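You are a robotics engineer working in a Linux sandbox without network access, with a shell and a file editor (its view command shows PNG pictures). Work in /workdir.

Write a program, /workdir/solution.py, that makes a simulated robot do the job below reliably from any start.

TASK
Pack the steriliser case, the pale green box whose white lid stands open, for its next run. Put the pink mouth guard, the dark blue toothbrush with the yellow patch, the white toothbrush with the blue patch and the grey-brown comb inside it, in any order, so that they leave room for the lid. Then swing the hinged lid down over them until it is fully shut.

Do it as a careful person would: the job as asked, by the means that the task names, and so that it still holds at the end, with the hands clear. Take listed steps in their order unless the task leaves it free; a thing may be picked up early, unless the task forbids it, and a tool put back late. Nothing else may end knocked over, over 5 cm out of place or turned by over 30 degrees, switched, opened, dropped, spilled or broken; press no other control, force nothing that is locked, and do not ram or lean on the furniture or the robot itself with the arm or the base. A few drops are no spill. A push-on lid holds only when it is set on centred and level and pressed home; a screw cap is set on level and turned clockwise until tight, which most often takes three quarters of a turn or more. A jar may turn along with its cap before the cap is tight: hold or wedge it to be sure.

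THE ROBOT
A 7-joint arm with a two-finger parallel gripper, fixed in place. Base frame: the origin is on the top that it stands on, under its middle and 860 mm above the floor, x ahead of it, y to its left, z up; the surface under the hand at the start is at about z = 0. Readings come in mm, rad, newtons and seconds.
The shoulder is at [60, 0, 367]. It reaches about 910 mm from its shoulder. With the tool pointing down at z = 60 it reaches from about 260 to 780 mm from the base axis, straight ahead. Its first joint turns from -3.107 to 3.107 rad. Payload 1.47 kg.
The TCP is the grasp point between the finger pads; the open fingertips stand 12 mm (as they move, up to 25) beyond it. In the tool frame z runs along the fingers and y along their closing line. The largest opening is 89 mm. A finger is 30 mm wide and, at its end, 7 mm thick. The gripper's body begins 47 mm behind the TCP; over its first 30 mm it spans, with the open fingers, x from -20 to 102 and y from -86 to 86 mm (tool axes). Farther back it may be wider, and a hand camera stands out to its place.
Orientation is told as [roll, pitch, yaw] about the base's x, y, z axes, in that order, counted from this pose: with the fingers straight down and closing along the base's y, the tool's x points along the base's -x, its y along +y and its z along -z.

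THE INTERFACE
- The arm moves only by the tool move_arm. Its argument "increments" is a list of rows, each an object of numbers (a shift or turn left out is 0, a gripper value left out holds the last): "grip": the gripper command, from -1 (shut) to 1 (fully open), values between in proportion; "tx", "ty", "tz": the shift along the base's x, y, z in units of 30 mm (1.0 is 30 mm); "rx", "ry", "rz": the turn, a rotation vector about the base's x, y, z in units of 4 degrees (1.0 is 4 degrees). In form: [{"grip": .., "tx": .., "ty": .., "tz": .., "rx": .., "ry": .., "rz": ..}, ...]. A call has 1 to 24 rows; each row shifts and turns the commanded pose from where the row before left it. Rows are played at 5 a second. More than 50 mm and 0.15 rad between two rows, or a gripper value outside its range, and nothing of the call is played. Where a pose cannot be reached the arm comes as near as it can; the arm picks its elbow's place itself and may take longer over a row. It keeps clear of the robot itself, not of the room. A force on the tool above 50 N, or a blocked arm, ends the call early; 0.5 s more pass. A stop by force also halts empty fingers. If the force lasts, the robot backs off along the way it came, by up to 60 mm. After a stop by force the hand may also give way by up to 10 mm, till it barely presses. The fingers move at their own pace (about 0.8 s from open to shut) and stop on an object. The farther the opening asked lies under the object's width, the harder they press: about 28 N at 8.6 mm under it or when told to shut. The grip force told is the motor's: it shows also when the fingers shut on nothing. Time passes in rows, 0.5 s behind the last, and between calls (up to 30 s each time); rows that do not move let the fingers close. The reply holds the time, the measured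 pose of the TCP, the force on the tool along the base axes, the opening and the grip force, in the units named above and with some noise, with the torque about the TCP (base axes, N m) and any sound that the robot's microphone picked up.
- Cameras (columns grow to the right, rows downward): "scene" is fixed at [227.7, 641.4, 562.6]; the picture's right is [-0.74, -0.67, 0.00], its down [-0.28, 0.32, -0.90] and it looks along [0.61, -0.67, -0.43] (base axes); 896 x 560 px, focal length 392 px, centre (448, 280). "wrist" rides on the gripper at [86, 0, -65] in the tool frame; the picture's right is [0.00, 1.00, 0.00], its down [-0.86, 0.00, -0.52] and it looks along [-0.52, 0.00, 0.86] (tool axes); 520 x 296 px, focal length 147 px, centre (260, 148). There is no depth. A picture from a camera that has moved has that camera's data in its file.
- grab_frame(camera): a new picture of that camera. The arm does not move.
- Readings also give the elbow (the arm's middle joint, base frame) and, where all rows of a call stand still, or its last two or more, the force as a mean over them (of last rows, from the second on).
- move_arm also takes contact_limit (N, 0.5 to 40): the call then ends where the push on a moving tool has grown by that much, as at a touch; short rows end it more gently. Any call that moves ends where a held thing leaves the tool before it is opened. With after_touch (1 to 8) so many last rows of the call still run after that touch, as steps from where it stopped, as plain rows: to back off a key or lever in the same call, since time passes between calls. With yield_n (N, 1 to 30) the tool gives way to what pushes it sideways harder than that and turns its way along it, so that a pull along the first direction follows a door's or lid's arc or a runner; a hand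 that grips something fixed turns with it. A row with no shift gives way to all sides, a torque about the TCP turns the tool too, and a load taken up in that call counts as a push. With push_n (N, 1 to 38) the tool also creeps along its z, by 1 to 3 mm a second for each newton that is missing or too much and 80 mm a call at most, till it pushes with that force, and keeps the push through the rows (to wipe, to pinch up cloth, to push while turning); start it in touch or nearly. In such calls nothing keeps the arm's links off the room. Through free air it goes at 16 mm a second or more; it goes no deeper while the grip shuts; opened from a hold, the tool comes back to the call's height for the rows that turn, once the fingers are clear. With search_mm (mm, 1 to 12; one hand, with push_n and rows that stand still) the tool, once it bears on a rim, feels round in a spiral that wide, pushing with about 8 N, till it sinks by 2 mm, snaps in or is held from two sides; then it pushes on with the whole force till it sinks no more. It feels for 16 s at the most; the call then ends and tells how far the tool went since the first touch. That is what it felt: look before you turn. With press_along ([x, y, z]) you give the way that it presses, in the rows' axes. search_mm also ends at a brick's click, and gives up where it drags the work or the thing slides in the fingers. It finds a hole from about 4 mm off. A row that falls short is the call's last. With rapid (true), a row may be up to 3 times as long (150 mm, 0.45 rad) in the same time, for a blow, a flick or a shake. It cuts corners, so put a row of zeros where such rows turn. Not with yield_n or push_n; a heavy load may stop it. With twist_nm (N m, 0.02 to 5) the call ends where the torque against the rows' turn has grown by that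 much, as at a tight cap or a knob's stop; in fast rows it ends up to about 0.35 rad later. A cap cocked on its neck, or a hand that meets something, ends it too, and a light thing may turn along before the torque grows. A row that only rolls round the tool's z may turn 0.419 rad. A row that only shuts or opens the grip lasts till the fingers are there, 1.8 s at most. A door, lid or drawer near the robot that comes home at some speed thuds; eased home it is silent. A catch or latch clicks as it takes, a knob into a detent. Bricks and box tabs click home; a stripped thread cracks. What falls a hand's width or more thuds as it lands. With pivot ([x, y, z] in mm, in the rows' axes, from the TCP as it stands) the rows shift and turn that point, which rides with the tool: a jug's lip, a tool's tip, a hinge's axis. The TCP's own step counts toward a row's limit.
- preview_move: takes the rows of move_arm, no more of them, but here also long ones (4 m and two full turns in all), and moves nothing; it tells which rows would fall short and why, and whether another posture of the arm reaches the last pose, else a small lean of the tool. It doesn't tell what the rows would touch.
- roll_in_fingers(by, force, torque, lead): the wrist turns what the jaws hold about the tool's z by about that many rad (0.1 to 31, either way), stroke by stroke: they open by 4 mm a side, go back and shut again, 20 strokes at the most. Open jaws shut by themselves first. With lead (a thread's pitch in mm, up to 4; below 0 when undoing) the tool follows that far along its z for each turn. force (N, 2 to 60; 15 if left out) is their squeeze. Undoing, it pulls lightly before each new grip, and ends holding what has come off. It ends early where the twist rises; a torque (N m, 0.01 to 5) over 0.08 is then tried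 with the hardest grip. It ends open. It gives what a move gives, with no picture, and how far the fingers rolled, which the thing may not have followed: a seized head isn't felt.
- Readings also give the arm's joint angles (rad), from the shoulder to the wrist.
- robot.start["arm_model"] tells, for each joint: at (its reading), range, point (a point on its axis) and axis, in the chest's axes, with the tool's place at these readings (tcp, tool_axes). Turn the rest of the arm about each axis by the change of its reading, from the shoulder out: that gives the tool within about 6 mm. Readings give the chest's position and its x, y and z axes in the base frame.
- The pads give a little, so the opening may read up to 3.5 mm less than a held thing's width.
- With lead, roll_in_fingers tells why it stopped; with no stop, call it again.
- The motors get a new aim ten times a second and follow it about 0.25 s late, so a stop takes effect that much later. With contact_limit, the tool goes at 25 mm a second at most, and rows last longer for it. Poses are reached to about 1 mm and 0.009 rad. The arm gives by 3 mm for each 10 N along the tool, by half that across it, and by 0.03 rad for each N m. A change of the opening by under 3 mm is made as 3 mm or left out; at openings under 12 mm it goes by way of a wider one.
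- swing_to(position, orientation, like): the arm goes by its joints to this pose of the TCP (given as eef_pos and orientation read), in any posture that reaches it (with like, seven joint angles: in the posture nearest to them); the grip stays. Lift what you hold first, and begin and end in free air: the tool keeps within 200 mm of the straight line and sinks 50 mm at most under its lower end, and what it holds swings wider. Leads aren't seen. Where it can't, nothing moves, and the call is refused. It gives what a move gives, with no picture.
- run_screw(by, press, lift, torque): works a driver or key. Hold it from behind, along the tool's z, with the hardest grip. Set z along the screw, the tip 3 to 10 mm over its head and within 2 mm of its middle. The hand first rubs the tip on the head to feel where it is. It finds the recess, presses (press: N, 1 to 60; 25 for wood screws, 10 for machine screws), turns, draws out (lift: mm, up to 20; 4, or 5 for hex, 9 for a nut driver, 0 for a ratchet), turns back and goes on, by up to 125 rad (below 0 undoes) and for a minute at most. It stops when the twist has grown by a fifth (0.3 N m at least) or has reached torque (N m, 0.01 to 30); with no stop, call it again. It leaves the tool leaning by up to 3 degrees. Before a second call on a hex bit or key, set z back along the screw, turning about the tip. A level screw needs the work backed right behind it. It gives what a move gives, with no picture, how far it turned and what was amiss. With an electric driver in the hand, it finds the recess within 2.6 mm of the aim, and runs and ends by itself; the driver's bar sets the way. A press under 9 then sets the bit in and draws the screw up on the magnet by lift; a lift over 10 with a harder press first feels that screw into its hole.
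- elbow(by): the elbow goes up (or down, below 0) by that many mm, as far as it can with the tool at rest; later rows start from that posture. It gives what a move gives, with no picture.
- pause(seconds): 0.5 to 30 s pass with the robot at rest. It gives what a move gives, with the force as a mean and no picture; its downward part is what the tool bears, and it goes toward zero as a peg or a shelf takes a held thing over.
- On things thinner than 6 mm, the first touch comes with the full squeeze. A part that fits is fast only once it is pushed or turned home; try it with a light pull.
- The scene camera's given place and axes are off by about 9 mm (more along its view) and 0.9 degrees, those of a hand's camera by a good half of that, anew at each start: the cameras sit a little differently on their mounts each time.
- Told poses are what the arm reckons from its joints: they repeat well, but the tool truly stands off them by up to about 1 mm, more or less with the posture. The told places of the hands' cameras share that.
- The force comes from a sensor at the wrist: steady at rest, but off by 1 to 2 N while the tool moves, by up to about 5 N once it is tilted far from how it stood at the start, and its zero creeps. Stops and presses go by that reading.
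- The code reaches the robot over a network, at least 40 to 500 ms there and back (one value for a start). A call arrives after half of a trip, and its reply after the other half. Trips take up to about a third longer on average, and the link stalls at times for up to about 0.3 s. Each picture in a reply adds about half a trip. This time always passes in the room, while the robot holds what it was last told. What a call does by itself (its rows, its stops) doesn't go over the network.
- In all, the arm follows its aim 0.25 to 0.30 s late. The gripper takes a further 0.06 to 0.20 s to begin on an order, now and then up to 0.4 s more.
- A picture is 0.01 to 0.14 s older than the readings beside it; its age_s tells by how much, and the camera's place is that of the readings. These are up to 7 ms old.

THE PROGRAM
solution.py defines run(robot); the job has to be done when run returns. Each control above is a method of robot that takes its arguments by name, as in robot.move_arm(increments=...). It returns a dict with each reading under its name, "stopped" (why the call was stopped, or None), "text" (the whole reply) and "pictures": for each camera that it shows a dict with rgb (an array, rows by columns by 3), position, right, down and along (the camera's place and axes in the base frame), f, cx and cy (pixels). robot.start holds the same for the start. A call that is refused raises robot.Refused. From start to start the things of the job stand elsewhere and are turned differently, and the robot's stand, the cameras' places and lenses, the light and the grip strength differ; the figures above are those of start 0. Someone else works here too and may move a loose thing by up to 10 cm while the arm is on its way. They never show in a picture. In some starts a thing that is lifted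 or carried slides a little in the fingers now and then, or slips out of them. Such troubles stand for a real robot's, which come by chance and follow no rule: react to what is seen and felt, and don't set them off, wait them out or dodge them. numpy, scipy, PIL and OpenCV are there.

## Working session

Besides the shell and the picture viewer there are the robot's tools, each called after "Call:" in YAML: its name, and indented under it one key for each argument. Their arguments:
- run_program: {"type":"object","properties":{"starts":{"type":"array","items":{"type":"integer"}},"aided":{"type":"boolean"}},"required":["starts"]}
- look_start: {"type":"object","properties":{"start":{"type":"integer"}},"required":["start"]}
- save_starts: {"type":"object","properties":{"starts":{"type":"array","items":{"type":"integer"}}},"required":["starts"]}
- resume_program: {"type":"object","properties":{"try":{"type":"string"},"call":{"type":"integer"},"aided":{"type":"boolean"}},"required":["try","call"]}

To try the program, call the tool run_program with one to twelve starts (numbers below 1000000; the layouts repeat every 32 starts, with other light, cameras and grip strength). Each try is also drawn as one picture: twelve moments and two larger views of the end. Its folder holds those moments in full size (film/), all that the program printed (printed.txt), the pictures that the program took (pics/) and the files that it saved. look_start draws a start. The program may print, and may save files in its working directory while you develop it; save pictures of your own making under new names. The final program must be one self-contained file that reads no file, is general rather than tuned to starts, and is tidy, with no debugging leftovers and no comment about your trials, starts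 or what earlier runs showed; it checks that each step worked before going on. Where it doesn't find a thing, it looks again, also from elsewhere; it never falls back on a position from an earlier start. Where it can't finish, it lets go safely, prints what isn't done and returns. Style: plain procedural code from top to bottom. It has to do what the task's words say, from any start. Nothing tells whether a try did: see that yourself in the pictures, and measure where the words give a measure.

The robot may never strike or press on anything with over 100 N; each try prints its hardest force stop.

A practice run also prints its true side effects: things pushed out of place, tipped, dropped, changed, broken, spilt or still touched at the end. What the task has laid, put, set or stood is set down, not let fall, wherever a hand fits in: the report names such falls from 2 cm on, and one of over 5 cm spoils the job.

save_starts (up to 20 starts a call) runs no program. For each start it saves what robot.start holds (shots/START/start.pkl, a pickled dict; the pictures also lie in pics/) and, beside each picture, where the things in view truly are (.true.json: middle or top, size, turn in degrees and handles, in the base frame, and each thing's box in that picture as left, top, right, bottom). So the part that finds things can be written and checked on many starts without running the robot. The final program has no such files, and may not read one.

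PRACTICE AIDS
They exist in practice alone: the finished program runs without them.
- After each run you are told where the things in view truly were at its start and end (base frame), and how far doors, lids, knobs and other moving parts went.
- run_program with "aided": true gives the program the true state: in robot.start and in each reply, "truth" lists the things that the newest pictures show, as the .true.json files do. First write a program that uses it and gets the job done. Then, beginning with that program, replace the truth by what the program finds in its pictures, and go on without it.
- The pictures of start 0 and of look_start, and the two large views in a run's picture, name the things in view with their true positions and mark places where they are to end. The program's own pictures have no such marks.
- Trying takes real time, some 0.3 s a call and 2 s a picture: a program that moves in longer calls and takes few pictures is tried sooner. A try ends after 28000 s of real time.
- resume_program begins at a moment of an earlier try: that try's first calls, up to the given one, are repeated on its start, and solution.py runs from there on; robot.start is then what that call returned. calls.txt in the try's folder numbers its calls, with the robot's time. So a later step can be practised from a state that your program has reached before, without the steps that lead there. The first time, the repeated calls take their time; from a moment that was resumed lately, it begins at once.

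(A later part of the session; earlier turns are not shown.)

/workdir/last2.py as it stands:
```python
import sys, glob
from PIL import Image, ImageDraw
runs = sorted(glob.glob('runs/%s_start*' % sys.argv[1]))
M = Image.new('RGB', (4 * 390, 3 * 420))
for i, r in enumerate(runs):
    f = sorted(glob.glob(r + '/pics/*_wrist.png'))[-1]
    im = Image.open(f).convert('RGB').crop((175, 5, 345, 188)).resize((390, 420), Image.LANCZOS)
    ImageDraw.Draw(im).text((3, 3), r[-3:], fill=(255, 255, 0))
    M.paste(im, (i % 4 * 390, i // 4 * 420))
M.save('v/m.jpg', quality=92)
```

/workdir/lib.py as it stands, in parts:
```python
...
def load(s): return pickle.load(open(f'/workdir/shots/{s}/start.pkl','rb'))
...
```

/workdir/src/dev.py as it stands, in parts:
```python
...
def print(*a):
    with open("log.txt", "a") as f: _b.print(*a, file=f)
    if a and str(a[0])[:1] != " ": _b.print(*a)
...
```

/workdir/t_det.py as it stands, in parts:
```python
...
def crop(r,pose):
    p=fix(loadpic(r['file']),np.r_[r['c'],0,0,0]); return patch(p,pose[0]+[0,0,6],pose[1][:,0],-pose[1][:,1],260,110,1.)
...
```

Call:
run_program:
  starts: [214,215,216,217,218,219,220,221,222,223]

```text
start 214: the program ran to its end; ended at 402 s after 182 calls; force stops 0; side effects: none; picture: runs/045_start214/film.png
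truly, at the start (base frame, mm): mouth guard middle [304.0, 200.0, 6.0], turned 113.0 degrees; UV steriliser middle [513.0, 102.0, 35.0], turned -165.0 degrees; toothbrush middle [383.0, 314.0, 6.0], turned -47.0 degrees; toothbrush middle [315.0, 334.0, 6.0], turned -47.0 degrees; comb middle [157.0, 293.0, 3.0], turned -59.0 degrees; UV steriliser lid middle [534.0, 22.0, 145.0], turned to 100.1 degrees (shut 0.0, open 105.0); UV steriliser start button middle [453.0, 155.0, 35.0], slid to -0.0 (shut 0.0, open 3.0)
truly, at the end (base frame, mm): UV steriliser middle [514.0, 101.0, 35.0], turned -165.0 degrees; UV steriliser lid middle [513.0, 107.0, 76.0], turned to -0.0 degrees (shut 0.0, open 105.0); UV steriliser start button middle [454.0, 154.0, 35.0], slid to -0.0 (shut 0.0, open 3.0); UV steriliser cord middle [562.0, 10.0, 35.0]; brass hoop middle [629.0, 233.0, 3.0], turned -135.0 degrees; gold ring middle [573.0, 304.0, 3.0], turned -135.0 degrees; UV steriliser plug middle [615.0, -49.0, 22.0], turned -135.0 degrees; red gel nail stand middle [339.0, 14.0, 13.0], turned -135.0 degrees; ultrasonic bath start button middle [741.0, 270.0, 55.0], slid to -0.0 (shut 0.0, open 3.0); silver bangle middle [679.0, 325.0, 4.0], turned -135.0 degrees; nail lamp start button middle [438.0, -184.0, 94.0], slid to -0.0 (shut 0.0, open 3.0); ultrasonic bath lid middle [829.0, 231.0, 114.0], turned to -0.0 degrees (shut 0.0, open 105.0); nail lamp middle [437.0, -182.0, 46.0], turned -135.0 degrees; ultrasonic bath middle [826.0, 235.0, 55.0], turned -135.0 degrees; teal gel nail stand middle [233.0, -21.0, 13.0], turned -135.0 degrees; water jug middle [643.0, 474.0, 73.0], turned 115.0 degrees
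truly, parts that move: UV steriliser lid turns from 0 (shut) to 105 (open) degrees: 100.1 at the start, -0 to 102.4 on the way, -0 at the end; UV steriliser start button slides from 0 (shut) to 3 (open) mm: -0 at the start, -0 to -0 on the way, -0 at the end; ultrasonic bath start button slides from 0 (shut) to 3 (open) mm: -0 at the start, -0 to -0 on the way, -0 at the end; ultrasonic bath lid turns from 0 (shut) to 105 (open) degrees: -0 at the start, -0 to -0 on the way, -0 at the end; nail lamp start button slides from 0 (shut) to 3 (open) mm: -0 at the start, -0 to -0 on the way, -0 at the end; wax warmer dial turns from 0 (shut) to 240 (open) degrees: 0 at the start, 0 to 0 on the way, 0 at the end; nail drawer slides from 0 (shut) to 400 (open) mm: 0 at the start, 0 to 0 on the way, 0 at the end
The comb slipped out of the fingers.
The case is packed and its lid is shut.

start 215: the program ran to its end; ended at 341 s after 136 calls; force stops 0; side effects: none; picture: runs/045_start215/film.png
truly, at the start (base frame, mm): mouth guard middle [279.0, 75.0, 6.0], turned 28.0 degrees; UV steriliser middle [508.0, 119.0, 35.0], turned 91.0 degrees; toothbrush middle [383.0, 314.0, 6.0], turned -47.0 degrees; toothbrush middle [315.0, 334.0, 6.0], turned -47.0 degrees; comb middle [359.0, 461.0, 3.0], turned 52.0 degrees; UV steriliser lid middle [425.0, 117.0, 145.0], turned to 100.2 degrees (shut 0.0, open 105.0); UV steriliser plug middle [403.0, 60.0, 20.0], turned -137.0 degrees; UV steriliser cord middle [426.0, 71.0, 14.0]
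truly, at the end (base frame, mm): UV steriliser middle [506.0, 119.0, 35.0], turned 92.0 degrees; UV steriliser lid middle [512.0, 119.0, 76.0], turned to -0.0 degrees (shut 0.0, open 105.0); UV steriliser cord middle [425.0, 71.0, 14.0]; UV steriliser plug middle [403.0, 60.0, 20.0], turned -138.0 degrees; brass hoop middle [629.0, 233.0, 3.0], turned -135.0 degrees; ultrasonic bath start button middle [741.0, 270.0, 55.0], slid to -0.0 (shut 0.0, open 3.0); gold ring middle [573.0, 304.0, 3.0], turned -135.0 degrees; ultrasonic bath lid middle [829.0, 231.0, 114.0], turned to -0.0 degrees (shut 0.0, open 105.0); red gel nail stand middle [339.0, 14.0, 13.0], turned -135.0 degrees; silver bangle middle [679.0, 325.0, 4.0], turned -135.0 degrees; nail lamp start button middle [438.0, -184.0, 94.0], slid to -0.0 (shut 0.0, open 3.0); ultrasonic bath middle [826.0, 235.0, 55.0], turned -135.0 degrees; nail lamp middle [437.0, -182.0, 46.0], turned -135.0 degrees; ultrasonic bath plug middle [929.0, 61.0, 130.0], turned -135.0 degrees; water jug middle [643.0, 474.0, 73.0], turned 115.0 degrees; teal gel nail stand middle [233.0, -21.0, 13.0], turned -135.0 degrees
truly, parts that move: UV steriliser lid turns from 0 (shut) to 105 (open) degrees: 100.2 at the start, -0 to 103 on the way, -0 at the end; ultrasonic bath start button slides from 0 (shut) to 3 (open) mm: -0 at the start, -0 to -0 on the way, -0 at the end; ultrasonic bath lid turns from 0 (shut) to 105 (open) degrees: -0 at the start, -0 to -0 on the way, -0 at the end; nail lamp start button slides from 0 (shut) to 3 (open) mm: -0 at the start, -0 to -0 on the way, -0 at the end; wax warmer dial turns from 0 (shut) to 240 (open) degrees: 0 at the start, 0 to 0 on the way, 0 at the end; UV steriliser start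 button slides from 0 (shut) to 3 (open) mm: -0 at the start, -0 to -0 on the way, -0 at the end
The case is packed and its lid is shut.

start 216: the program ran to its end; ended at 317 s after 144 calls; force stops 0; side effects: none; picture: runs/045_start216/film.png
truly, at the start (base frame, mm): mouth guard middle [186.0, 203.0, 6.0], turned 46.0 degrees; UV steriliser middle [481.0, 156.0, 35.0], turned -135.0 degrees; toothbrush middle [383.0, 314.0, 6.0], turned -47.0 degrees; toothbrush middle [315.0, 334.0, 6.0], turned -47.0 degrees; comb middle [449.0, 558.0, 3.0], turned 139.0 degrees; UV steriliser lid middle [539.0, 97.0, 145.0], turned to 100.1 degrees (shut 0.0, open 105.0); nail lamp start button middle [438.0, -184.0, 94.0], slid to -0.0 (shut 0.0, open 3.0); nail lamp middle [437.0, -182.0, 46.0], turned -135.0 degrees; nail lamp plug middle [526.0, -342.0, 130.0], turned -135.0 degrees; UV steriliser plug middle [615.0, -49.0, 22.0], turned -135.0 degrees; red gel nail stand middle [339.0, 14.0, 13.0], turned -135.0 degrees; nail polish bottle middle [240.0, -141.0, 36.0], turned -135.0 degrees; UV steriliser cord middle [571.0, 47.0, 16.0]; nail lamp cord middle [510.0, -303.0, 29.0]; teal gel nail stand middle [233.0, -21.0, 13.0], turned -135.0 degrees; UV steriliser start button middle [402.0, 171.0, 35.0], slid to -0.0 (shut 0.0, open 3.0)
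truly, at the end (base frame, mm): UV steriliser middle [481.0, 156.0, 35.0], turned -135.0 degrees; UV steriliser lid middle [476.0, 160.0, 76.0], turned to -0.0 degrees (shut 0.0, open 105.0); UV steriliser start button middle [402.0, 171.0, 35.0], slid to -0.0 (shut 0.0, open 3.0); UV steriliser cord middle [571.0, 47.0, 16.0]; gold ring middle [573.0, 304.0, 3.0], turned -135.0 degrees; brass hoop middle [629.0, 233.0, 3.0], turned -135.0 degrees; red gel nail stand middle [339.0, 14.0, 13.0], turned -135.0 degrees; ultrasonic bath start button middle [741.0, 270.0, 55.0], slid to -0.0 (shut 0.0, open 3.0); UV steriliser plug middle [615.0, -49.0, 22.0], turned -135.0 degrees; silver bangle middle [679.0, 325.0, 4.0], turned -135.0 degrees; teal gel nail stand middle [233.0, -21.0, 13.0], turned -135.0 degrees; water jug middle [643.0, 474.0, 73.0], turned 115.0 degrees; nail lamp start button middle [438.0, -184.0, 94.0], slid to -0.0 (shut 0.0, open 3.0); ultrasonic bath lid middle [829.0, 231.0, 114.0], turned to -0.0 degrees (shut 0.0, open 105.0); nail lamp middle [437.0, -182.0, 46.0], turned -135.0 degrees; ultrasonic bath middle [826.0, 234.0, 55.0], turned -135.0 degrees
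truly, parts that move: UV steriliser lid turns from 0 (shut) to 105 (open) degrees: 100.1 at the start, -0 to 100.3 on the way, -0 at the end; nail lamp start button slides from 0 (shut) to 3 (open) mm: -0 at the start, -0 to -0 on the way, -0 at the end; UV steriliser start button slides from 0 (shut) to 3 (open) mm: -0 at the start, -0 to -0 on the way, -0 at the end; wax warmer dial turns from 0 (shut) to 240 (open) degrees: 0 at the start, 0 to 0 on the way, 0 at the end; ultrasonic bath start button slides from 0 (shut) to 3 (open) mm: -0 at the start, -0 to -0 on the way, -0 at the end; ultrasonic bath lid turns from 0 (shut) to 105 (open) degrees: -0 at the start, -0 to -0 on the way, -0 at the end
The case is packed and its lid is shut.

start 217: the program ran to its end; ended at 566 s after 218 calls; force stops 0; side effects: none; picture: runs/045_start217/film.png
truly, at the start (base frame, mm): mouth guard middle [209.0, -58.0, 6.0], turned -8.0 degrees; UV steriliser middle [77.0, -485.0, 38.0], turned -131.0 degrees; toothbrush middle [314.0, -383.0, 6.0], turned -137.0 degrees; toothbrush middle [334.0, -315.0, 6.0], turned -137.0 degrees; comb middle [468.0, -337.0, 3.0], turned -47.0 degrees; UV steriliser lid middle [144.0, -540.0, 147.0], turned to 103.0 degrees (shut 0.0, open 105.0); foot bath bottle middle [42.0, -820.0, 681.0], turned 142.0 degrees; UV steriliser cord middle [61.0, -586.0, 13.0]; nail lamp start button middle [-184.0, -438.0, 94.0], slid to -0.0 (shut 0.0, open 3.0); UV steriliser plug middle [-51.0, -617.0, 22.0], turned 134.0 degrees; red gel nail stand middle [14.0, -339.0, 13.0], turned 135.0 degrees
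truly, at the end (base frame, mm): UV steriliser middle [77.0, -485.0, 38.0], turned -132.0 degrees; UV steriliser lid middle [72.0, -479.0, 79.0], turned to -0.0 degrees (shut 0.0, open 105.0); UV steriliser cord middle [61.0, -586.0, 14.0]; red gel nail stand middle [14.0, -339.0, 13.0], turned 135.0 degrees; nail lamp start button middle [-184.0, -438.0, 94.0], slid to -0.0 (shut 0.0, open 3.0); UV steriliser plug middle [-50.0, -617.0, 22.0], turned 134.0 degrees; nail lamp middle [-182.0, -437.0, 46.0], turned 135.0 degrees; teal gel nail stand middle [-21.0, -233.0, 13.0], turned 135.0 degrees; brass hoop middle [233.0, -629.0, 3.0], turned 135.0 degrees; nail polish bottle middle [-141.0, -240.0, 36.0], turned 135.0 degrees; gold ring middle [304.0, -573.0, 3.0], turned 135.0 degrees; nail polish bottle middle [-113.0, -184.0, 36.0], turned 155.0 degrees; nail lamp plug middle [-342.0, -526.0, 130.0], turned 135.0 degrees; ultrasonic bath start button middle [270.0, -741.0, 55.0], slid to -0.0 (shut 0.0, open 3.0); nail lamp cord middle [-303.0, -510.0, 29.0]; ultrasonic bath lid middle [231.0, -829.0, 114.0], turned to -0.0 degrees (shut 0.0, open 105.0)
truly, parts that move: UV steriliser lid turns from 0 (shut) to 105 (open) degrees: 103 at the start, -0 to 105 on the way, -0 at the end; nail lamp start button slides from 0 (shut) to 3 (open) mm: -0 at the start, -0 to -0 on the way, -0 at the end; ultrasonic bath start button slides from 0 (shut) to 3 (open) mm: -0 at the start, -0 to -0 on the way, -0 at the end; ultrasonic bath lid turns from 0 (shut) to 105 (open) degrees: -0 at the start, -0 to -0 on the way, -0 at the end; wax warmer dial turns from 0 (shut) to 240 (open) degrees: 0 at the start, 0 to 0 on the way, 0 at the end; UV steriliser start button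 slides from 0 (shut) to 3 (open) mm: -0 at the start, -0 to -0 on the way, -0 at the end
The comb slipped out of the fingers.
The comb slipped out of the fingers.
The mouth guard slipped out of the fingers.
The case is packed and its lid is shut.

start 218: the program ran to its end; ended at 340 s after 145 calls; force stops 0; side effects: none; picture: runs/045_start218/film.png
truly, at the start (base frame, mm): mouth guard middle [285.0, 15.0, 6.0], turned 16.0 degrees; UV steriliser middle [520.0, -193.0, 35.0], turned -97.0 degrees; toothbrush middle [592.0, -49.0, 6.0], turned -92.0 degrees; toothbrush middle [559.0, 13.0, 6.0], turned -92.0 degrees; comb middle [444.0, 127.0, 3.0], turned -42.0 degrees; UV steriliser lid middle [602.0, -203.0, 145.0], turned to 100.1 degrees (shut 0.0, open 105.0); UV steriliser start button middle [448.0, -230.0, 35.0], slid to -0.0 (shut 0.0, open 3.0); red gel nail stand middle [350.0, -230.0, 13.0], turned 180.0 degrees; teal gel nail stand middle [250.0, -180.0, 13.0], turned 180.0 degrees; nail lamp start button middle [280.0, -440.0, 94.0], slid to -0.0 (shut 0.0, open 3.0)
truly, at the end (base frame, mm): UV steriliser middle [521.0, -193.0, 35.0], turned -97.0 degrees; UV steriliser lid middle [515.0, -193.0, 76.0], turned to -0.0 degrees (shut 0.0, open 105.0); UV steriliser start button middle [449.0, -230.0, 35.0], slid to -0.0 (shut 0.0, open 3.0); UV steriliser cord middle [618.0, -203.0, 36.0]; UV steriliser plug middle [600.0, -270.0, 22.0], turned 179.0 degrees; red gel nail stand middle [350.0, -230.0, 13.0], turned 180.0 degrees; teal gel nail stand middle [250.0, -180.0, 13.0], turned 180.0 degrees; gold ring middle [720.0, -190.0, 3.0], turned 180.0 degrees; brass hoop middle [710.0, -280.0, 3.0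], turned 180.0 degrees; nail lamp start button middle [280.0, -440.0, 94.0], slid to -0.0 (shut 0.0, open 3.0); nail lamp middle [280.0, -438.0, 46.0], turned 180.0 degrees; nail polish bottle middle [170.0, -270.0, 36.0], turned 180.0 degrees; nail polish bottle middle [150.0, -210.0, 36.0], turned -160.0 degrees; ultrasonic bath start button middle [815.0, -333.0, 55.0], slid to -0.0 (shut 0.0, open 3.0); silver bangle middle [810.0, -250.0, 4.0], turned 180.0 degrees
truly, parts that move: UV steriliser lid turns from 0 (shut) to 105 (open) degrees: 100.1 at the start, -0 to 100.5 on the way, -0 at the end; UV steriliser start button slides from 0 (shut) to 3 (open) mm: -0 at the start, -0 to -0 on the way, -0 at the end; nail lamp start button slides from 0 (shut) to 3 (open) mm: -0 at the start, -0 to -0 on the way, -0 at the end; ultrasonic bath start button slides from 0 (shut) to 3 (open) mm: -0 at the start, -0 to -0 on the way, -0 at the end; nail drawer slides from 0 (shut) to 400 (open) mm: 0 at the start, 0 to 0 on the way, 0 at the end; battery drawer slides from 0 (shut) to 400 (open) mm: 0 at the start, 0 to 0 on the way, 0 at the end; ultrasonic bath lid turns from 0 (shut) to 105 (open) degrees: -0 at the start, -0 to -0 on the way, -0 at the end; wax warmer dial turns from 0 (shut) to 240 (open) degrees: 0 at the start, 0 to 0 on the way, 0 at the end
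The case is packed and its lid is shut.

start 219: the program ran to its end; ended at 338 s after 138 calls; force stops 0; side effects: none; picture: runs/045_start219/film.png
truly, at the start (base frame, mm): mouth guard middle [106.0, 288.0, 6.0], turned 67.0 degrees; UV steriliser middle [479.0, 134.0, 35.0], turned -129.0 degrees; toothbrush middle [383.0, 314.0, 6.0], turned -47.0 degrees; toothbrush middle [315.0, 334.0, 6.0], turned -47.0 degrees; comb middle [441.0, 596.0, 3.0], turned 122.0 degrees; UV steriliser lid middle [544.0, 83.0, 145.0], turned to 100.1 degrees (shut 0.0, open 105.0); UV steriliser start button middle [399.0, 141.0, 35.0], slid to -0.0 (shut 0.0, open 3.0); gold ring middle [573.0, 304.0, 3.0], turned -135.0 degrees; red gel nail stand middle [339.0, 14.0, 13.0], turned -135.0 degrees; brass hoop middle [629.0, 233.0, 3.0], turned -135.0 degrees; water jug middle [643.0, 474.0, 73.0], turned 115.0 degrees
truly, at the end (base frame, mm): UV steriliser middle [479.0, 134.0, 35.0], turned -129.0 degrees; UV steriliser lid middle [474.0, 139.0, 76.0], turned to -0.0 degrees (shut 0.0, open 105.0); UV steriliser start button middle [399.0, 141.0, 35.0], slid to -0.0 (shut 0.0, open 3.0); UV steriliser cord middle [577.0, 41.0, 15.0]; red gel nail stand middle [339.0, 14.0, 13.0], turned -135.0 degrees; gold ring middle [573.0, 304.0, 3.0], turned -135.0 degrees; brass hoop middle [629.0, 233.0, 3.0], turned -135.0 degrees; UV steriliser plug middle [615.0, -49.0, 22.0], turned -135.0 degrees; ultrasonic bath start button middle [741.0, 270.0, 55.0], slid to -0.0 (shut 0.0, open 3.0); teal gel nail stand middle [233.0, -21.0, 13.0], turned -135.0 degrees; nail lamp start button middle [438.0, -184.0, 94.0], slid to -0.0 (shut 0.0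, open 3.0); silver bangle middle [679.0, 325.0, 4.0], turned -135.0 degrees; nail lamp middle [437.0, -182.0, 46.0], turned -135.0 degrees; ultrasonic bath lid middle [829.0, 231.0, 114.0], turned to -0.0 degrees (shut 0.0, open 105.0); water jug middle [643.0, 474.0, 73.0], turned 115.0 degrees; nail polish bottle middle [240.0, -141.0, 36.0], turned -135.0 degrees
truly, parts that move: UV steriliser lid turns from 0 (shut) to 105 (open) degrees: 100.1 at the start, -0 to 100.3 on the way, -0 at the end; UV steriliser start button slides from 0 (shut) to 3 (open) mm: -0 at the start, -0 to -0 on the way, -0 at the end; ultrasonic bath start button slides from 0 (shut) to 3 (open) mm: -0 at the start, -0 to -0 on the way, -0 at the end; nail lamp start button slides from 0 (shut) to 3 (open) mm: -0 at the start, -0 to -0 on the way, -0 at the end; ultrasonic bath lid turns from 0 (shut) to 105 (open) degrees: -0 at the start, -0 to -0 on the way, -0 at the end
The case is packed and its lid is shut.

start 220: the program ran to its end; ended at 337 s after 138 calls; force stops 0; side effects: none; picture: runs/045_start220/film.png
truly, at the start (base frame, mm): mouth guard middle [355.0, 494.0, 6.0], turned 25.0 degrees; UV steriliser middle [493.0, 134.0, 35.0], turned -84.0 degrees; toothbrush middle [383.0, 314.0, 6.0], turned -47.0 degrees; toothbrush middle [315.0, 334.0, 6.0], turned -47.0 degrees; comb middle [517.0, 412.0, 3.0], turned 123.0 degrees; UV steriliser lid middle [575.0, 142.0, 145.0], turned to 100.0 degrees (shut 0.0, open 105.0)
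truly, at the end (base frame, mm): UV steriliser middle [493.0, 134.0, 35.0], turned -84.0 degrees; UV steriliser lid middle [487.0, 133.0, 76.0], turned to -0.0 degrees (shut 0.0, open 105.0); UV steriliser cord middle [582.0, 61.0, 14.0]; red gel nail stand middle [339.0, 14.0, 13.0], turned -135.0 degrees; brass hoop middle [629.0, 233.0, 3.0], turned -135.0 degrees; gold ring middle [573.0, 304.0, 3.0], turned -135.0 degrees; UV steriliser plug middle [615.0, -49.0, 22.0], turned -136.0 degrees; nail lamp start button middle [438.0, -184.0, 94.0], slid to -0.0 (shut 0.0, open 3.0); teal gel nail stand middle [233.0, -21.0, 13.0], turned -135.0 degrees; ultrasonic bath start button middle [741.0, 270.0, 55.0], slid to -0.0 (shut 0.0, open 3.0); nail lamp middle [437.0, -182.0, 46.0], turned -135.0 degrees; silver bangle middle [679.0, 325.0, 4.0], turned -135.0 degrees; ultrasonic bath lid middle [829.0, 231.0, 114.0], turned to -0.0 degrees (shut 0.0, open 105.0); nail polish bottle middle [240.0, -141.0, 36.0], turned -135.0 degrees; water jug middle [643.0, 474.0, 73.0], turned 115.0 degrees; nail polish bottle middle [184.0, -113.0, 36.0], turned -115.0 degrees
truly, parts that move: UV steriliser lid turns from 0 (shut) to 105 (open) degrees: 100 at the start, -0 to 100.3 on the way, -0 at the end; nail lamp start button slides from 0 (shut) to 3 (open) mm: -0 at the start, -0 to -0 on the way, -0 at the end; ultrasonic bath start button slides from 0 (shut) to 3 (open) mm: -0 at the start, -0 to -0 on the way, -0 at the end; ultrasonic bath lid turns from 0 (shut) to 105 (open) degrees: -0 at the start, -0 to -0 on the way, -0 at the end; UV steriliser start button slides from 0 (shut) to 3 (open) mm: -0 at the start, -0 to -0 on the way, -0 at the end
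The case is packed and its lid is shut.

start 221: the program ran to its end; ended at 326 s after 138 calls; force stops 0; side effects: none; picture: runs/045_start221/film.png
truly, at the start (base frame, mm): mouth guard middle [230.0, 103.0, 6.0], turned 138.0 degrees; UV steriliser middle [485.0, 120.0, 35.0], turned 120.0 degrees; toothbrush middle [348.0, 278.0, 6.0], turned -47.0 degrees; toothbrush middle [280.0, 299.0, 6.0], turned -47.0 degrees; comb middle [376.0, 444.0, 3.0], turned 75.0 degrees; UV steriliser lid middle [413.0, 79.0, 145.0], turned to 100.0 degrees (shut 0.0, open 105.0)
truly, at the end (base frame, mm): UV steriliser middle [485.0, 120.0, 35.0], turned 120.0 degrees; UV steriliser lid middle [491.0, 123.0, 76.0], turned to -0.0 degrees (shut 0.0, open 105.0); brass hoop middle [594.0, 198.0, 3.0], turned -135.0 degrees; UV steriliser cord middle [489.0, 10.0, 21.0]; gold ring middle [537.0, 269.0, 3.0], turned -135.0 degrees; ultrasonic bath start button middle [706.0, 235.0, 55.0], slid to -0.0 (shut 0.0, open 3.0); ultrasonic bath lid middle [794.0, 196.0, 114.0], turned to -0.0 degrees (shut 0.0, open 105.0); silver bangle middle [643.0, 290.0, 4.0], turned -135.0 degrees; UV steriliser plug middle [580.0, -84.0, 22.0], turned -134.0 degrees; ultrasonic bath middle [791.0, 199.0, 55.0], turned -135.0 degrees; water jug middle [608.0, 439.0, 73.0], turned 115.0 degrees; red gel nail stand middle [304.0, -21.0, 13.0], turned -135.0 degrees; nail lamp start button middle [403.0, -219.0, 94.0], slid to -0.0 (shut 0.0, open 3.0); nail lamp middle [402.0, -218.0, 46.0], turned -135.0 degrees
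truly, parts that move: UV steriliser lid turns from 0 (shut) to 105 (open) degrees: 100 at the start, -0 to 100.2 on the way, -0 at the end; UV steriliser start button slides from 0 (shut) to 3 (open) mm: -0 at the start, -0 to -0 on the way, -0 at the end; ultrasonic bath start button slides from 0 (shut) to 3 (open) mm: -0 at the start, -0 to -0 on the way, -0 at the end; ultrasonic bath lid turns from 0 (shut) to 105 (open) degrees: -0 at the start, -0 to -0 on the way, -0 at the end; nail lamp start button slides from 0 (shut) to 3 (open) mm: -0 at the start, -0 to -0 on the way, -0 at the end
The case is packed and its lid is shut.

start 222: the program ran to its end; ended at 366 s after 166 calls; force stops 0; side effects: none; picture: runs/045_start222/film.png
truly, at the start (base frame, mm): mouth guard middle [128.0, -168.0, 6.0], turned 51.0 degrees; UV steriliser middle [177.0, -438.0, 35.0], turned 113.0 degrees; toothbrush middle [314.0, -383.0, 6.0], turned -137.0 degrees; toothbrush middle [334.0, -315.0, 6.0], turned -137.0 degrees; comb middle [475.0, -322.0, 3.0], turned 33.0 degrees; UV steriliser lid middle [101.0, -471.0, 145.0], turned to 100.1 degrees (shut 0.0, open 105.0)
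truly, at the end (base frame, mm): UV steriliser middle [176.0, -439.0, 35.0], turned 113.0 degrees; UV steriliser lid middle [182.0, -437.0, 76.0], turned to -0.0 degrees (shut 0.0, open 105.0); gold ring middle [304.0, -573.0, 3.0], turned 135.0 degrees; UV steriliser cord middle [39.0, -520.0, 16.0]; brass hoop middle [233.0, -629.0, 3.0], turned 135.0 degrees; red gel nail stand middle [14.0, -339.0, 13.0], turned 135.0 degrees; silver bangle middle [325.0, -679.0, 4.0], turned 135.0 degrees; ultrasonic bath start button middle [270.0, -741.0, 55.0], slid to -0.0 (shut 0.0, open 3.0); water jug middle [474.0, -643.0, 73.0], turned 25.0 degrees; teal gel nail stand middle [-21.0, -233.0, 13.0], turned 135.0 degrees; UV steriliser plug middle [-49.0, -615.0, 22.0], turned 135.0 degrees; nail lamp start button middle [-184.0, -438.0, 94.0], slid to -0.0 (shut 0.0, open 3.0); ultrasonic bath lid middle [231.0, -829.0, 114.0], turned to -0.0 degrees (shut 0.0, open 105.0)
truly, parts that move: UV steriliser lid turns from 0 (shut) to 105 (open) degrees: 100.1 at the start, -0 to 100.3 on the way, -0 at the end; ultrasonic bath start button slides from 0 (shut) to 3 (open) mm: -0 at the start, -0 to -0 on the way, -0 at the end; nail lamp start button slides from 0 (shut) to 3 (open) mm: -0 at the start, -0 to -0 on the way, -0 at the end; UV steriliser start button slides from 0 (shut) to 3 (open) mm: -0 at the start, -0 to -0 on the way, -0 at the end; ultrasonic bath lid turns from 0 (shut) to 105 (open) degrees: -0 at the start, -0 to -0 on the way, -0 at the end; wax warmer dial turns from 0 (shut) to 240 (open) degrees: 0 at the start, 0 to 0 on the way, 0 at the end
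The comb slipped out of the fingers.
The case is packed and its lid is shut.

start 223: the program ran to its end; ended at 397 s after 164 calls; force stops 0; side effects: none; picture: runs/045_start223/film.png
truly, at the start (base frame, mm): mouth guard middle [235.0, 90.0, 6.0], turned 40.0 degrees; UV steriliser middle [426.0, -161.0, 35.0], turned -172.0 degrees; toothbrush middle [492.0, -49.0, 6.0], turned -92.0 degrees; toothbrush middle [459.0, 13.0, 6.0], turned -92.0 degrees; comb middle [622.0, 98.0, 3.0], turned -141.0 degrees; UV steriliser lid middle [438.0, -243.0, 145.0], turned to 100.1 degrees (shut 0.0, open 105.0); UV steriliser start button middle [372.0, -101.0, 35.0], slid to -0.0 (shut 0.0, open 3.0); UV steriliser cord middle [392.0, -255.0, 42.0]
truly, at the end (base frame, mm): UV steriliser middle [427.0, -164.0, 35.0], turned -172.0 degrees; UV steriliser lid middle [426.0, -158.0, 76.0], turned to -0.0 degrees (shut 0.0, open 105.0); UV steriliser start button middle [373.0, -105.0, 35.0], slid to -0.0 (shut 0.0, open 3.0); UV steriliser cord middle [393.0, -259.0, 43.0]; UV steriliser plug middle [350.0, -310.0, 22.0], turned 178.0 degrees; red gel nail stand middle [250.0, -230.0, 13.0], turned 180.0 degrees; gold ring middle [620.0, -190.0, 3.0], turned 180.0 degrees; brass hoop middle [610.0, -280.0, 3.0], turned 180.0 degrees; teal gel nail stand middle [150.0, -180.0, 13.0], turned 180.0 degrees; silver bangle middle [710.0, -250.0, 4.0], turned 180.0 degrees; water jug middle [790.0, -120.0, 73.0], turned 70.0 degrees; ultrasonic bath start button middle [715.0, -333.0, 55.0], slid to -0.0 (shut 0.0, open 3.0); nail lamp start button middle [180.0, -440.0, 94.0], slid to -0.0 (shut 0.0, open 3.0)
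truly, parts that move: UV steriliser lid turns from 0 (shut) to 105 (open) degrees: 100.1 at the start, -0 to 103.1 on the way, -0 at the end; UV steriliser start button slides from 0 (shut) to 3 (open) mm: -0 at the start, -0 to -0 on the way, -0 at the end; ultrasonic bath start button slides from 0 (shut) to 3 (open) mm: -0 at the start, -0 to -0 on the way, -0 at the end; nail lamp start button slides from 0 (shut) to 3 (open) mm: -0 at the start, -0 to -0 on the way, -0 at the end; nail drawer slides from 0 (shut) to 400 (open) mm: 0 at the start, 0 to 0 on the way, 0 at the end; ultrasonic bath lid turns from 0 (shut) to 105 (open) degrees: -0 at the start, -0 to -0 on the way, -0 at the end; battery drawer slides from 0 (shut) to 400 (open) mm: 0 at the start, 0 to 0 on the way, 0 at the end
The white toothbrush slipped out of the fingers.
The case is packed and its lid is shut.
```

```bash
cd /workdir; for r in 041 044 045; do ./py last2.py $r && cp v/m.jpg v/m$r.jpg; done; ls -la v/m04*.jpg
```

```text
-rw-r--r-- 1 agent agent 308271 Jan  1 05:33 v/m041.jpg
-rw-r--r-- 1 agent agent 321328 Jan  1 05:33 v/m044.jpg
-rw-r--r-- 1 agent agent 284723 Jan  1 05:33 v/m045.jpg
```

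View /workdir/v/m045.jpg

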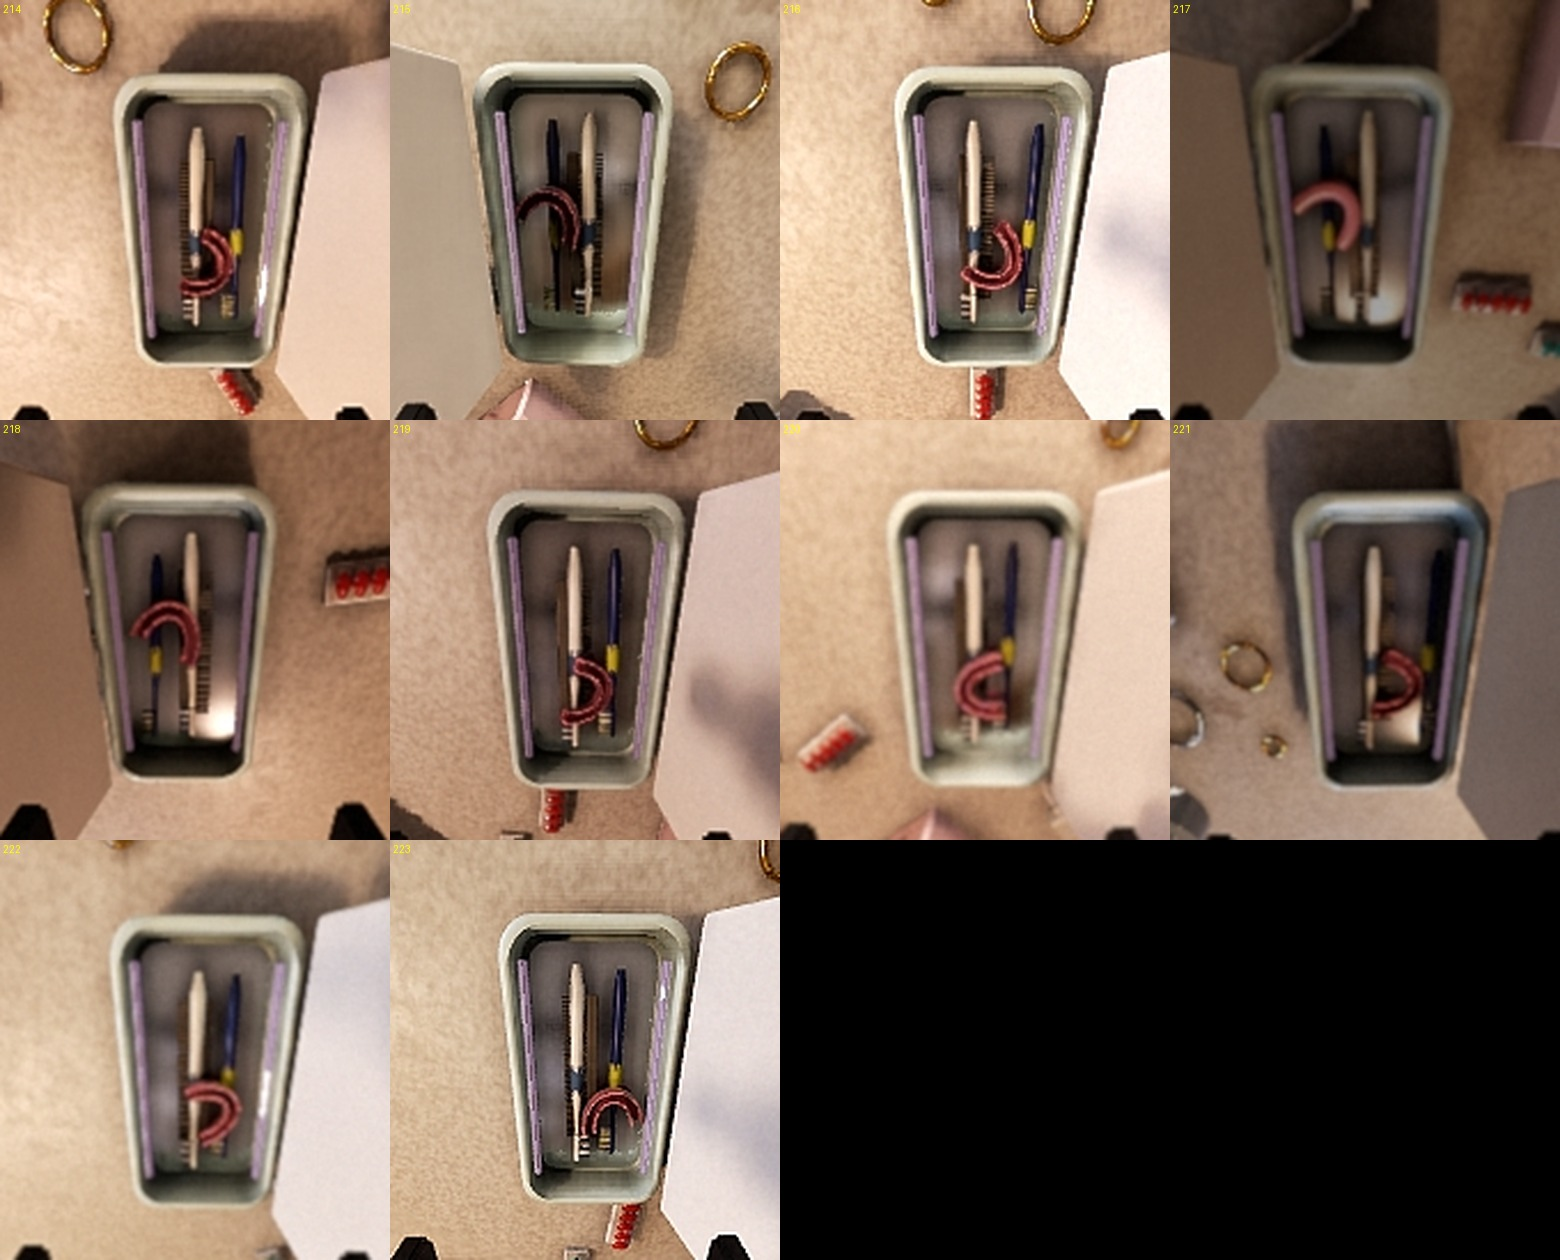

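```bash
cd /workdir && cat > v220.py <<'E'
import glob, json, numpy as np
from PIL import Image, ImageDraw
M = Image.new('RGB', (4 * 390, 2 * 420))
for j, r in enumerate(['runs/045_start220', 'runs/045_start221']):
    fs = sorted(glob.glob(r + '/pics/*_wrist.png'))
    P = [np.array(json.load(open(f[:-4] + '.json'))['position']) for f in fs]
    same = [f for f, p in zip(fs, P) if np.linalg.norm(p - P[-1]) < 25]
    print(r, [f[-13:-10] for f in same])
    for i, f in enumerate(same[-5:-1]):
        im = Image.open(f).convert('RGB').crop((175, 5, 345, 188)).resize((390, 420), Image.LANCZOS)
        ImageDraw.Draw(im).text((3, 3), r[-3:] + ' ' + f[-13:-10], fill=(255, 255, 0))
        M.paste(im, (i * 390, j * 420))
M.save('v/m220.jpg', quality=92)
E
./py v220.py
```

```text
runs/045_start220 ['008', '045', '080', '114', '149', '152']
runs/045_start221 ['046', '081', '116', '151', '153']
```

View /workdir/v/m220.jpg

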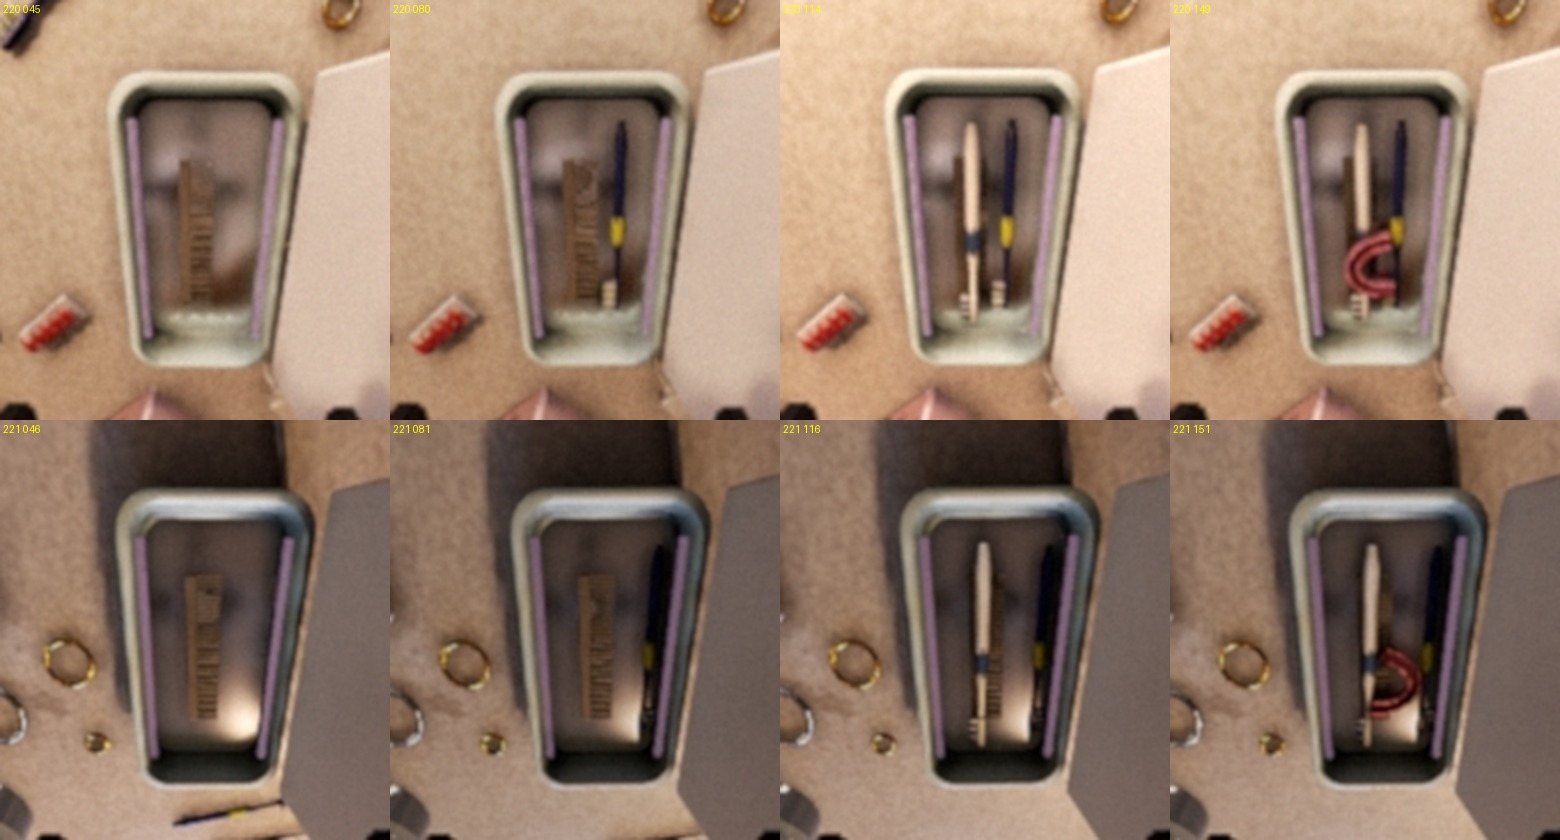

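View /workdir/v/m044.jpg

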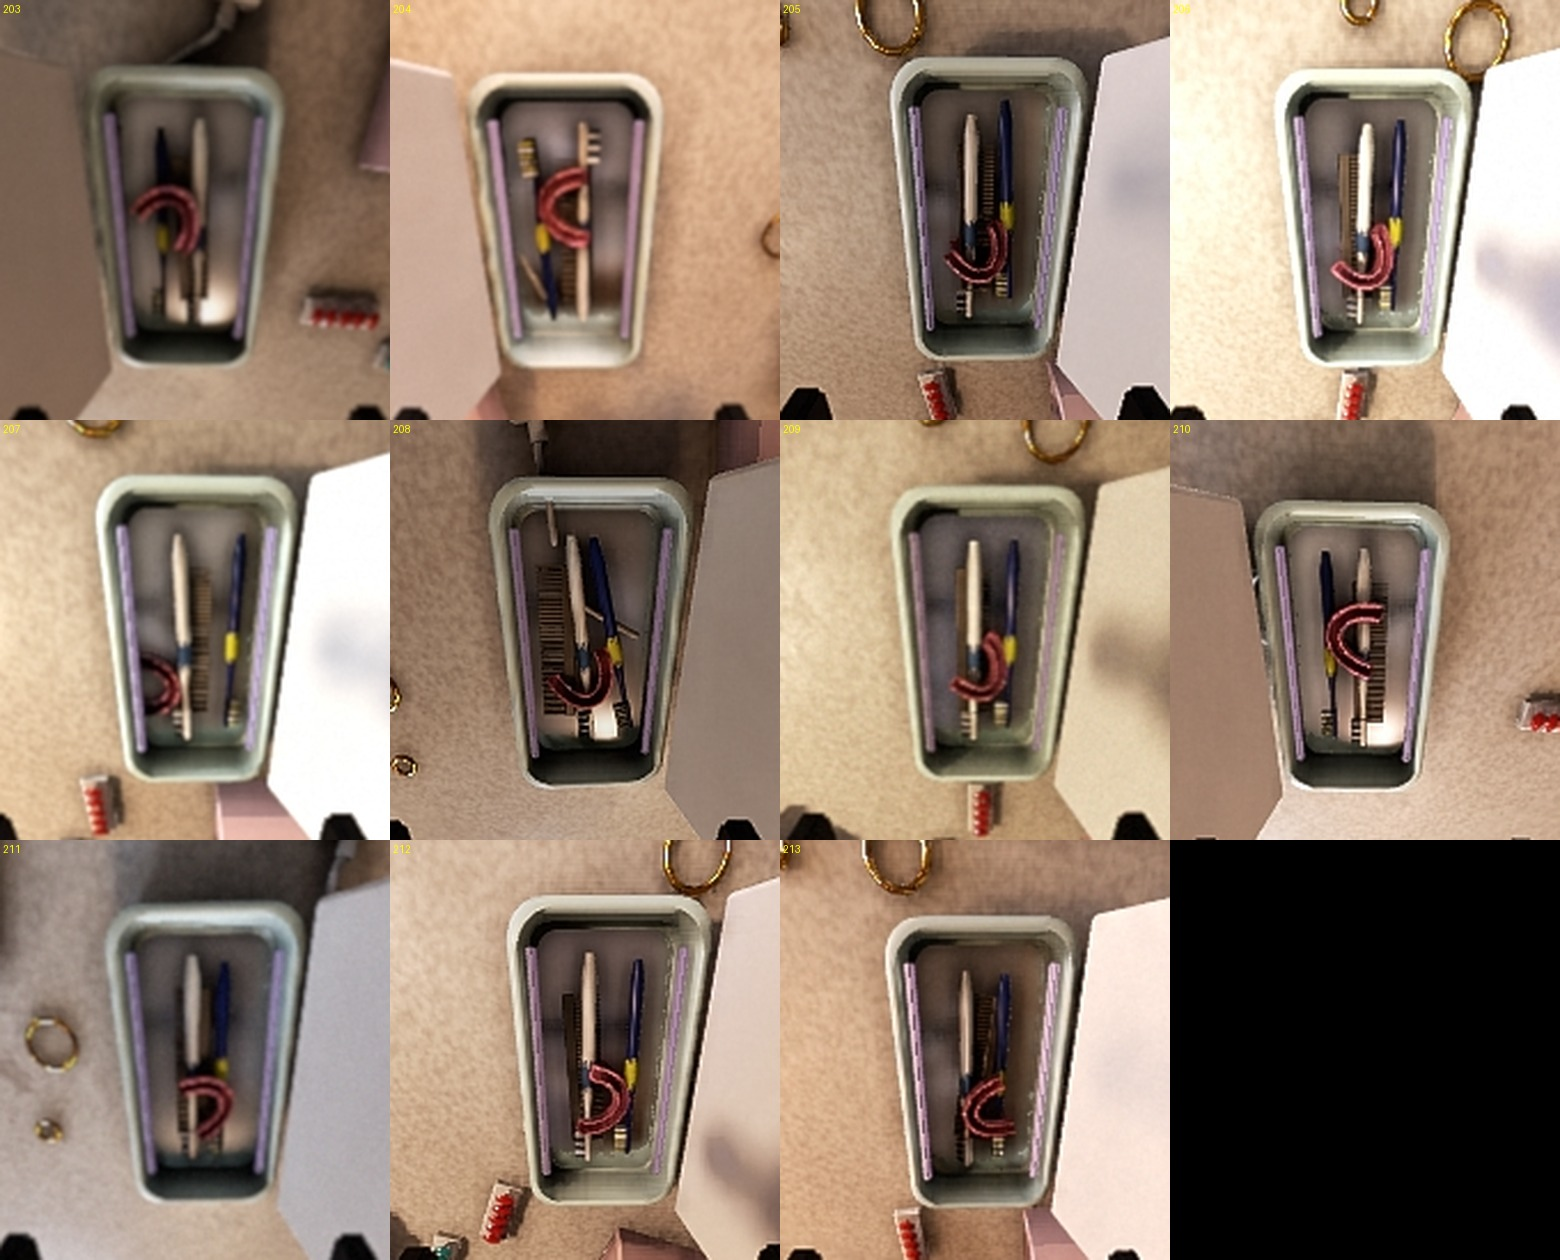

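View /workdir/v/m041.jpg

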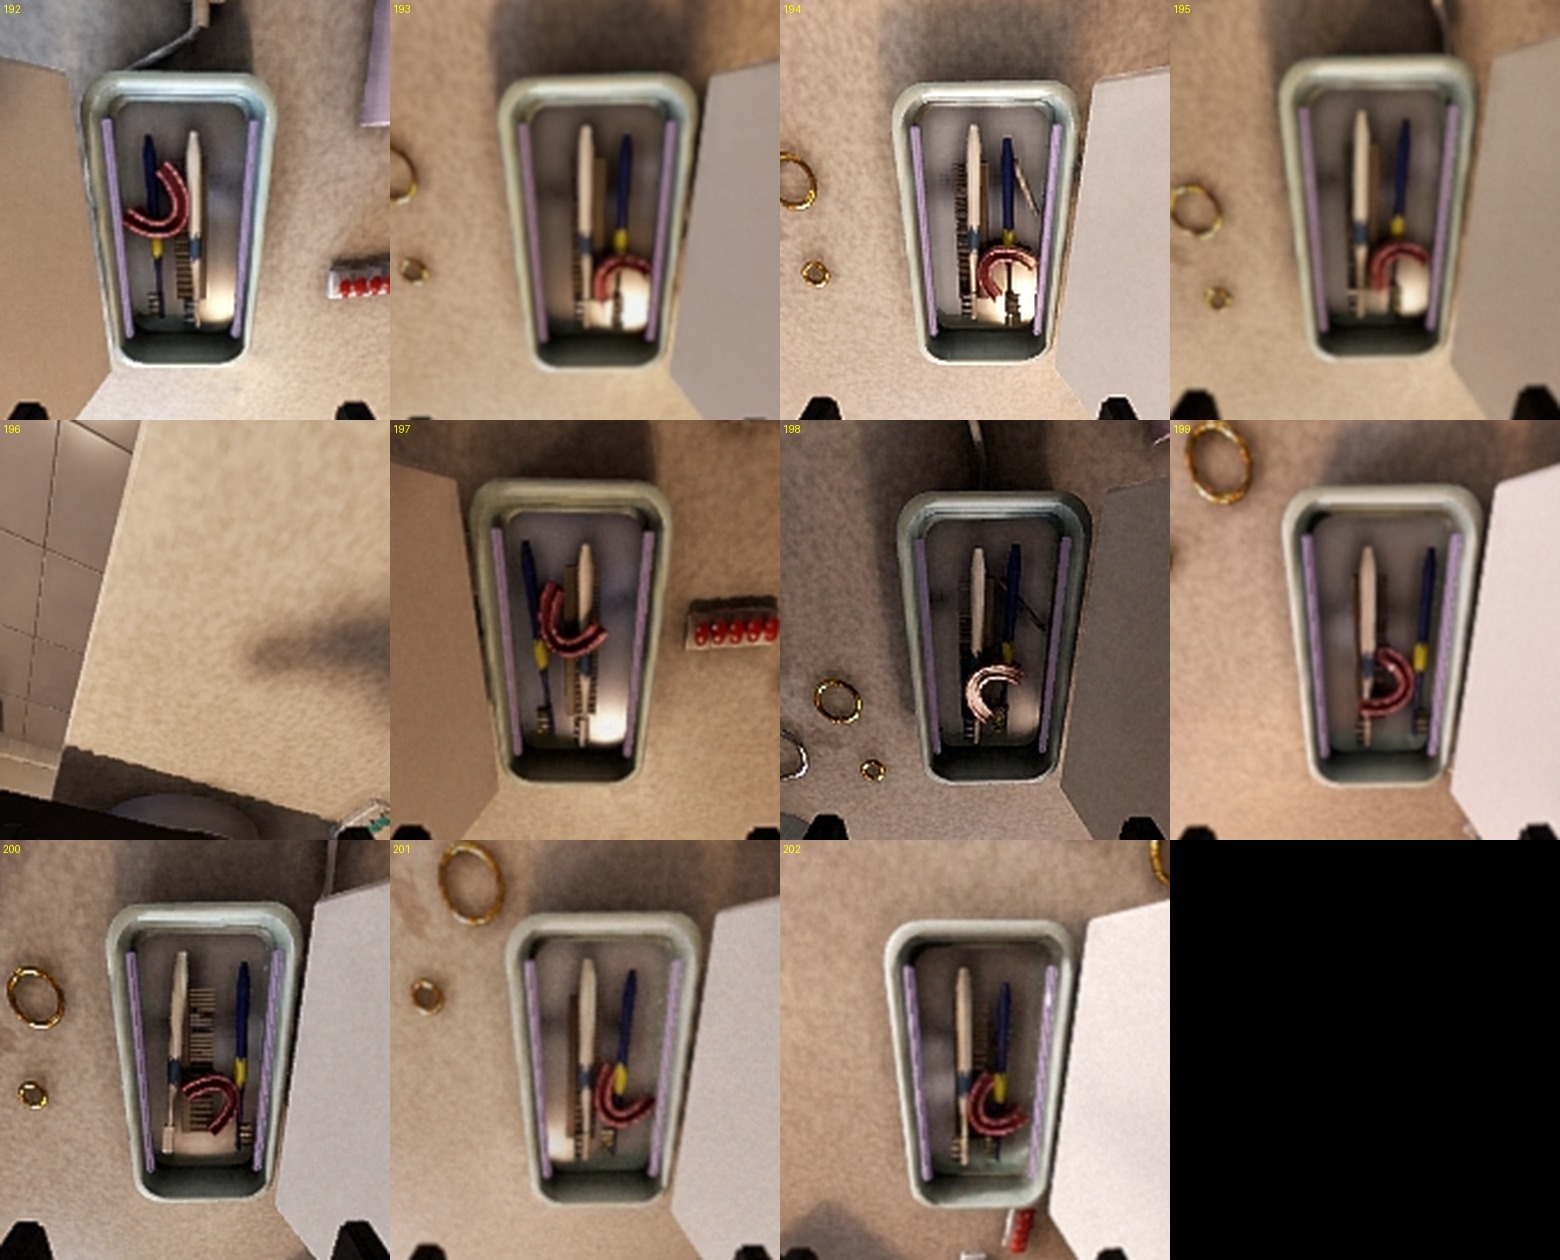

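```bash
cd /workdir; md5sum solution.py old/sol_041.py; md5sum runs/04[145]_start*/solution.py | cut -d' ' -f1 | sort | uniq -c; python3 -m py_compile solution.py && echo compiles; awk 'length>120' solution.py | wc -l; grep -c 'DEV\|"dev"\|stage\|truth\|pickle\|open(' solution.py; grep -n '^import\|^from\|print(' solution.py; echo slips: $(cat runs/04[145]_start*/printed.txt | grep -c slipped) in $(grep -l slipped runs/04[145]_start*/printed.txt | wc -l) tries; grep -H 'Not done\|Stopped' runs/04[145]_start*/printed.txt
```

```text
47d714f1de9b3e66be308d7ee4a234c3  solution.py
47d714f1de9b3e66be308d7ee4a234c3  old/sol_041.py
     32 47d714f1de9b3e66be308d7ee4a234c3
compiles
0
0
5:import itertools
7:import cv2
8:import numpy as np
9:from scipy.spatial.transform import Rotation
267:        print(f"The {held['name']} slipped out of the fingers.")
1331:        print("Stopped:", reason)
1337:        print(f"Not done: the {name} is not in the case.")
1339:        print(f"Not done: the {name} fell into the case instead of being set down.")
1340:    print("The case is packed and its lid is shut." if shut else "Not done: the lid is not shut.")
slips: 12 in 10 tries
runs/041_start196/printed.txt:Not done: the mouth guard is not in the case.
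runs/041_start196/printed.txt:Not done: the lid is not shut.
```

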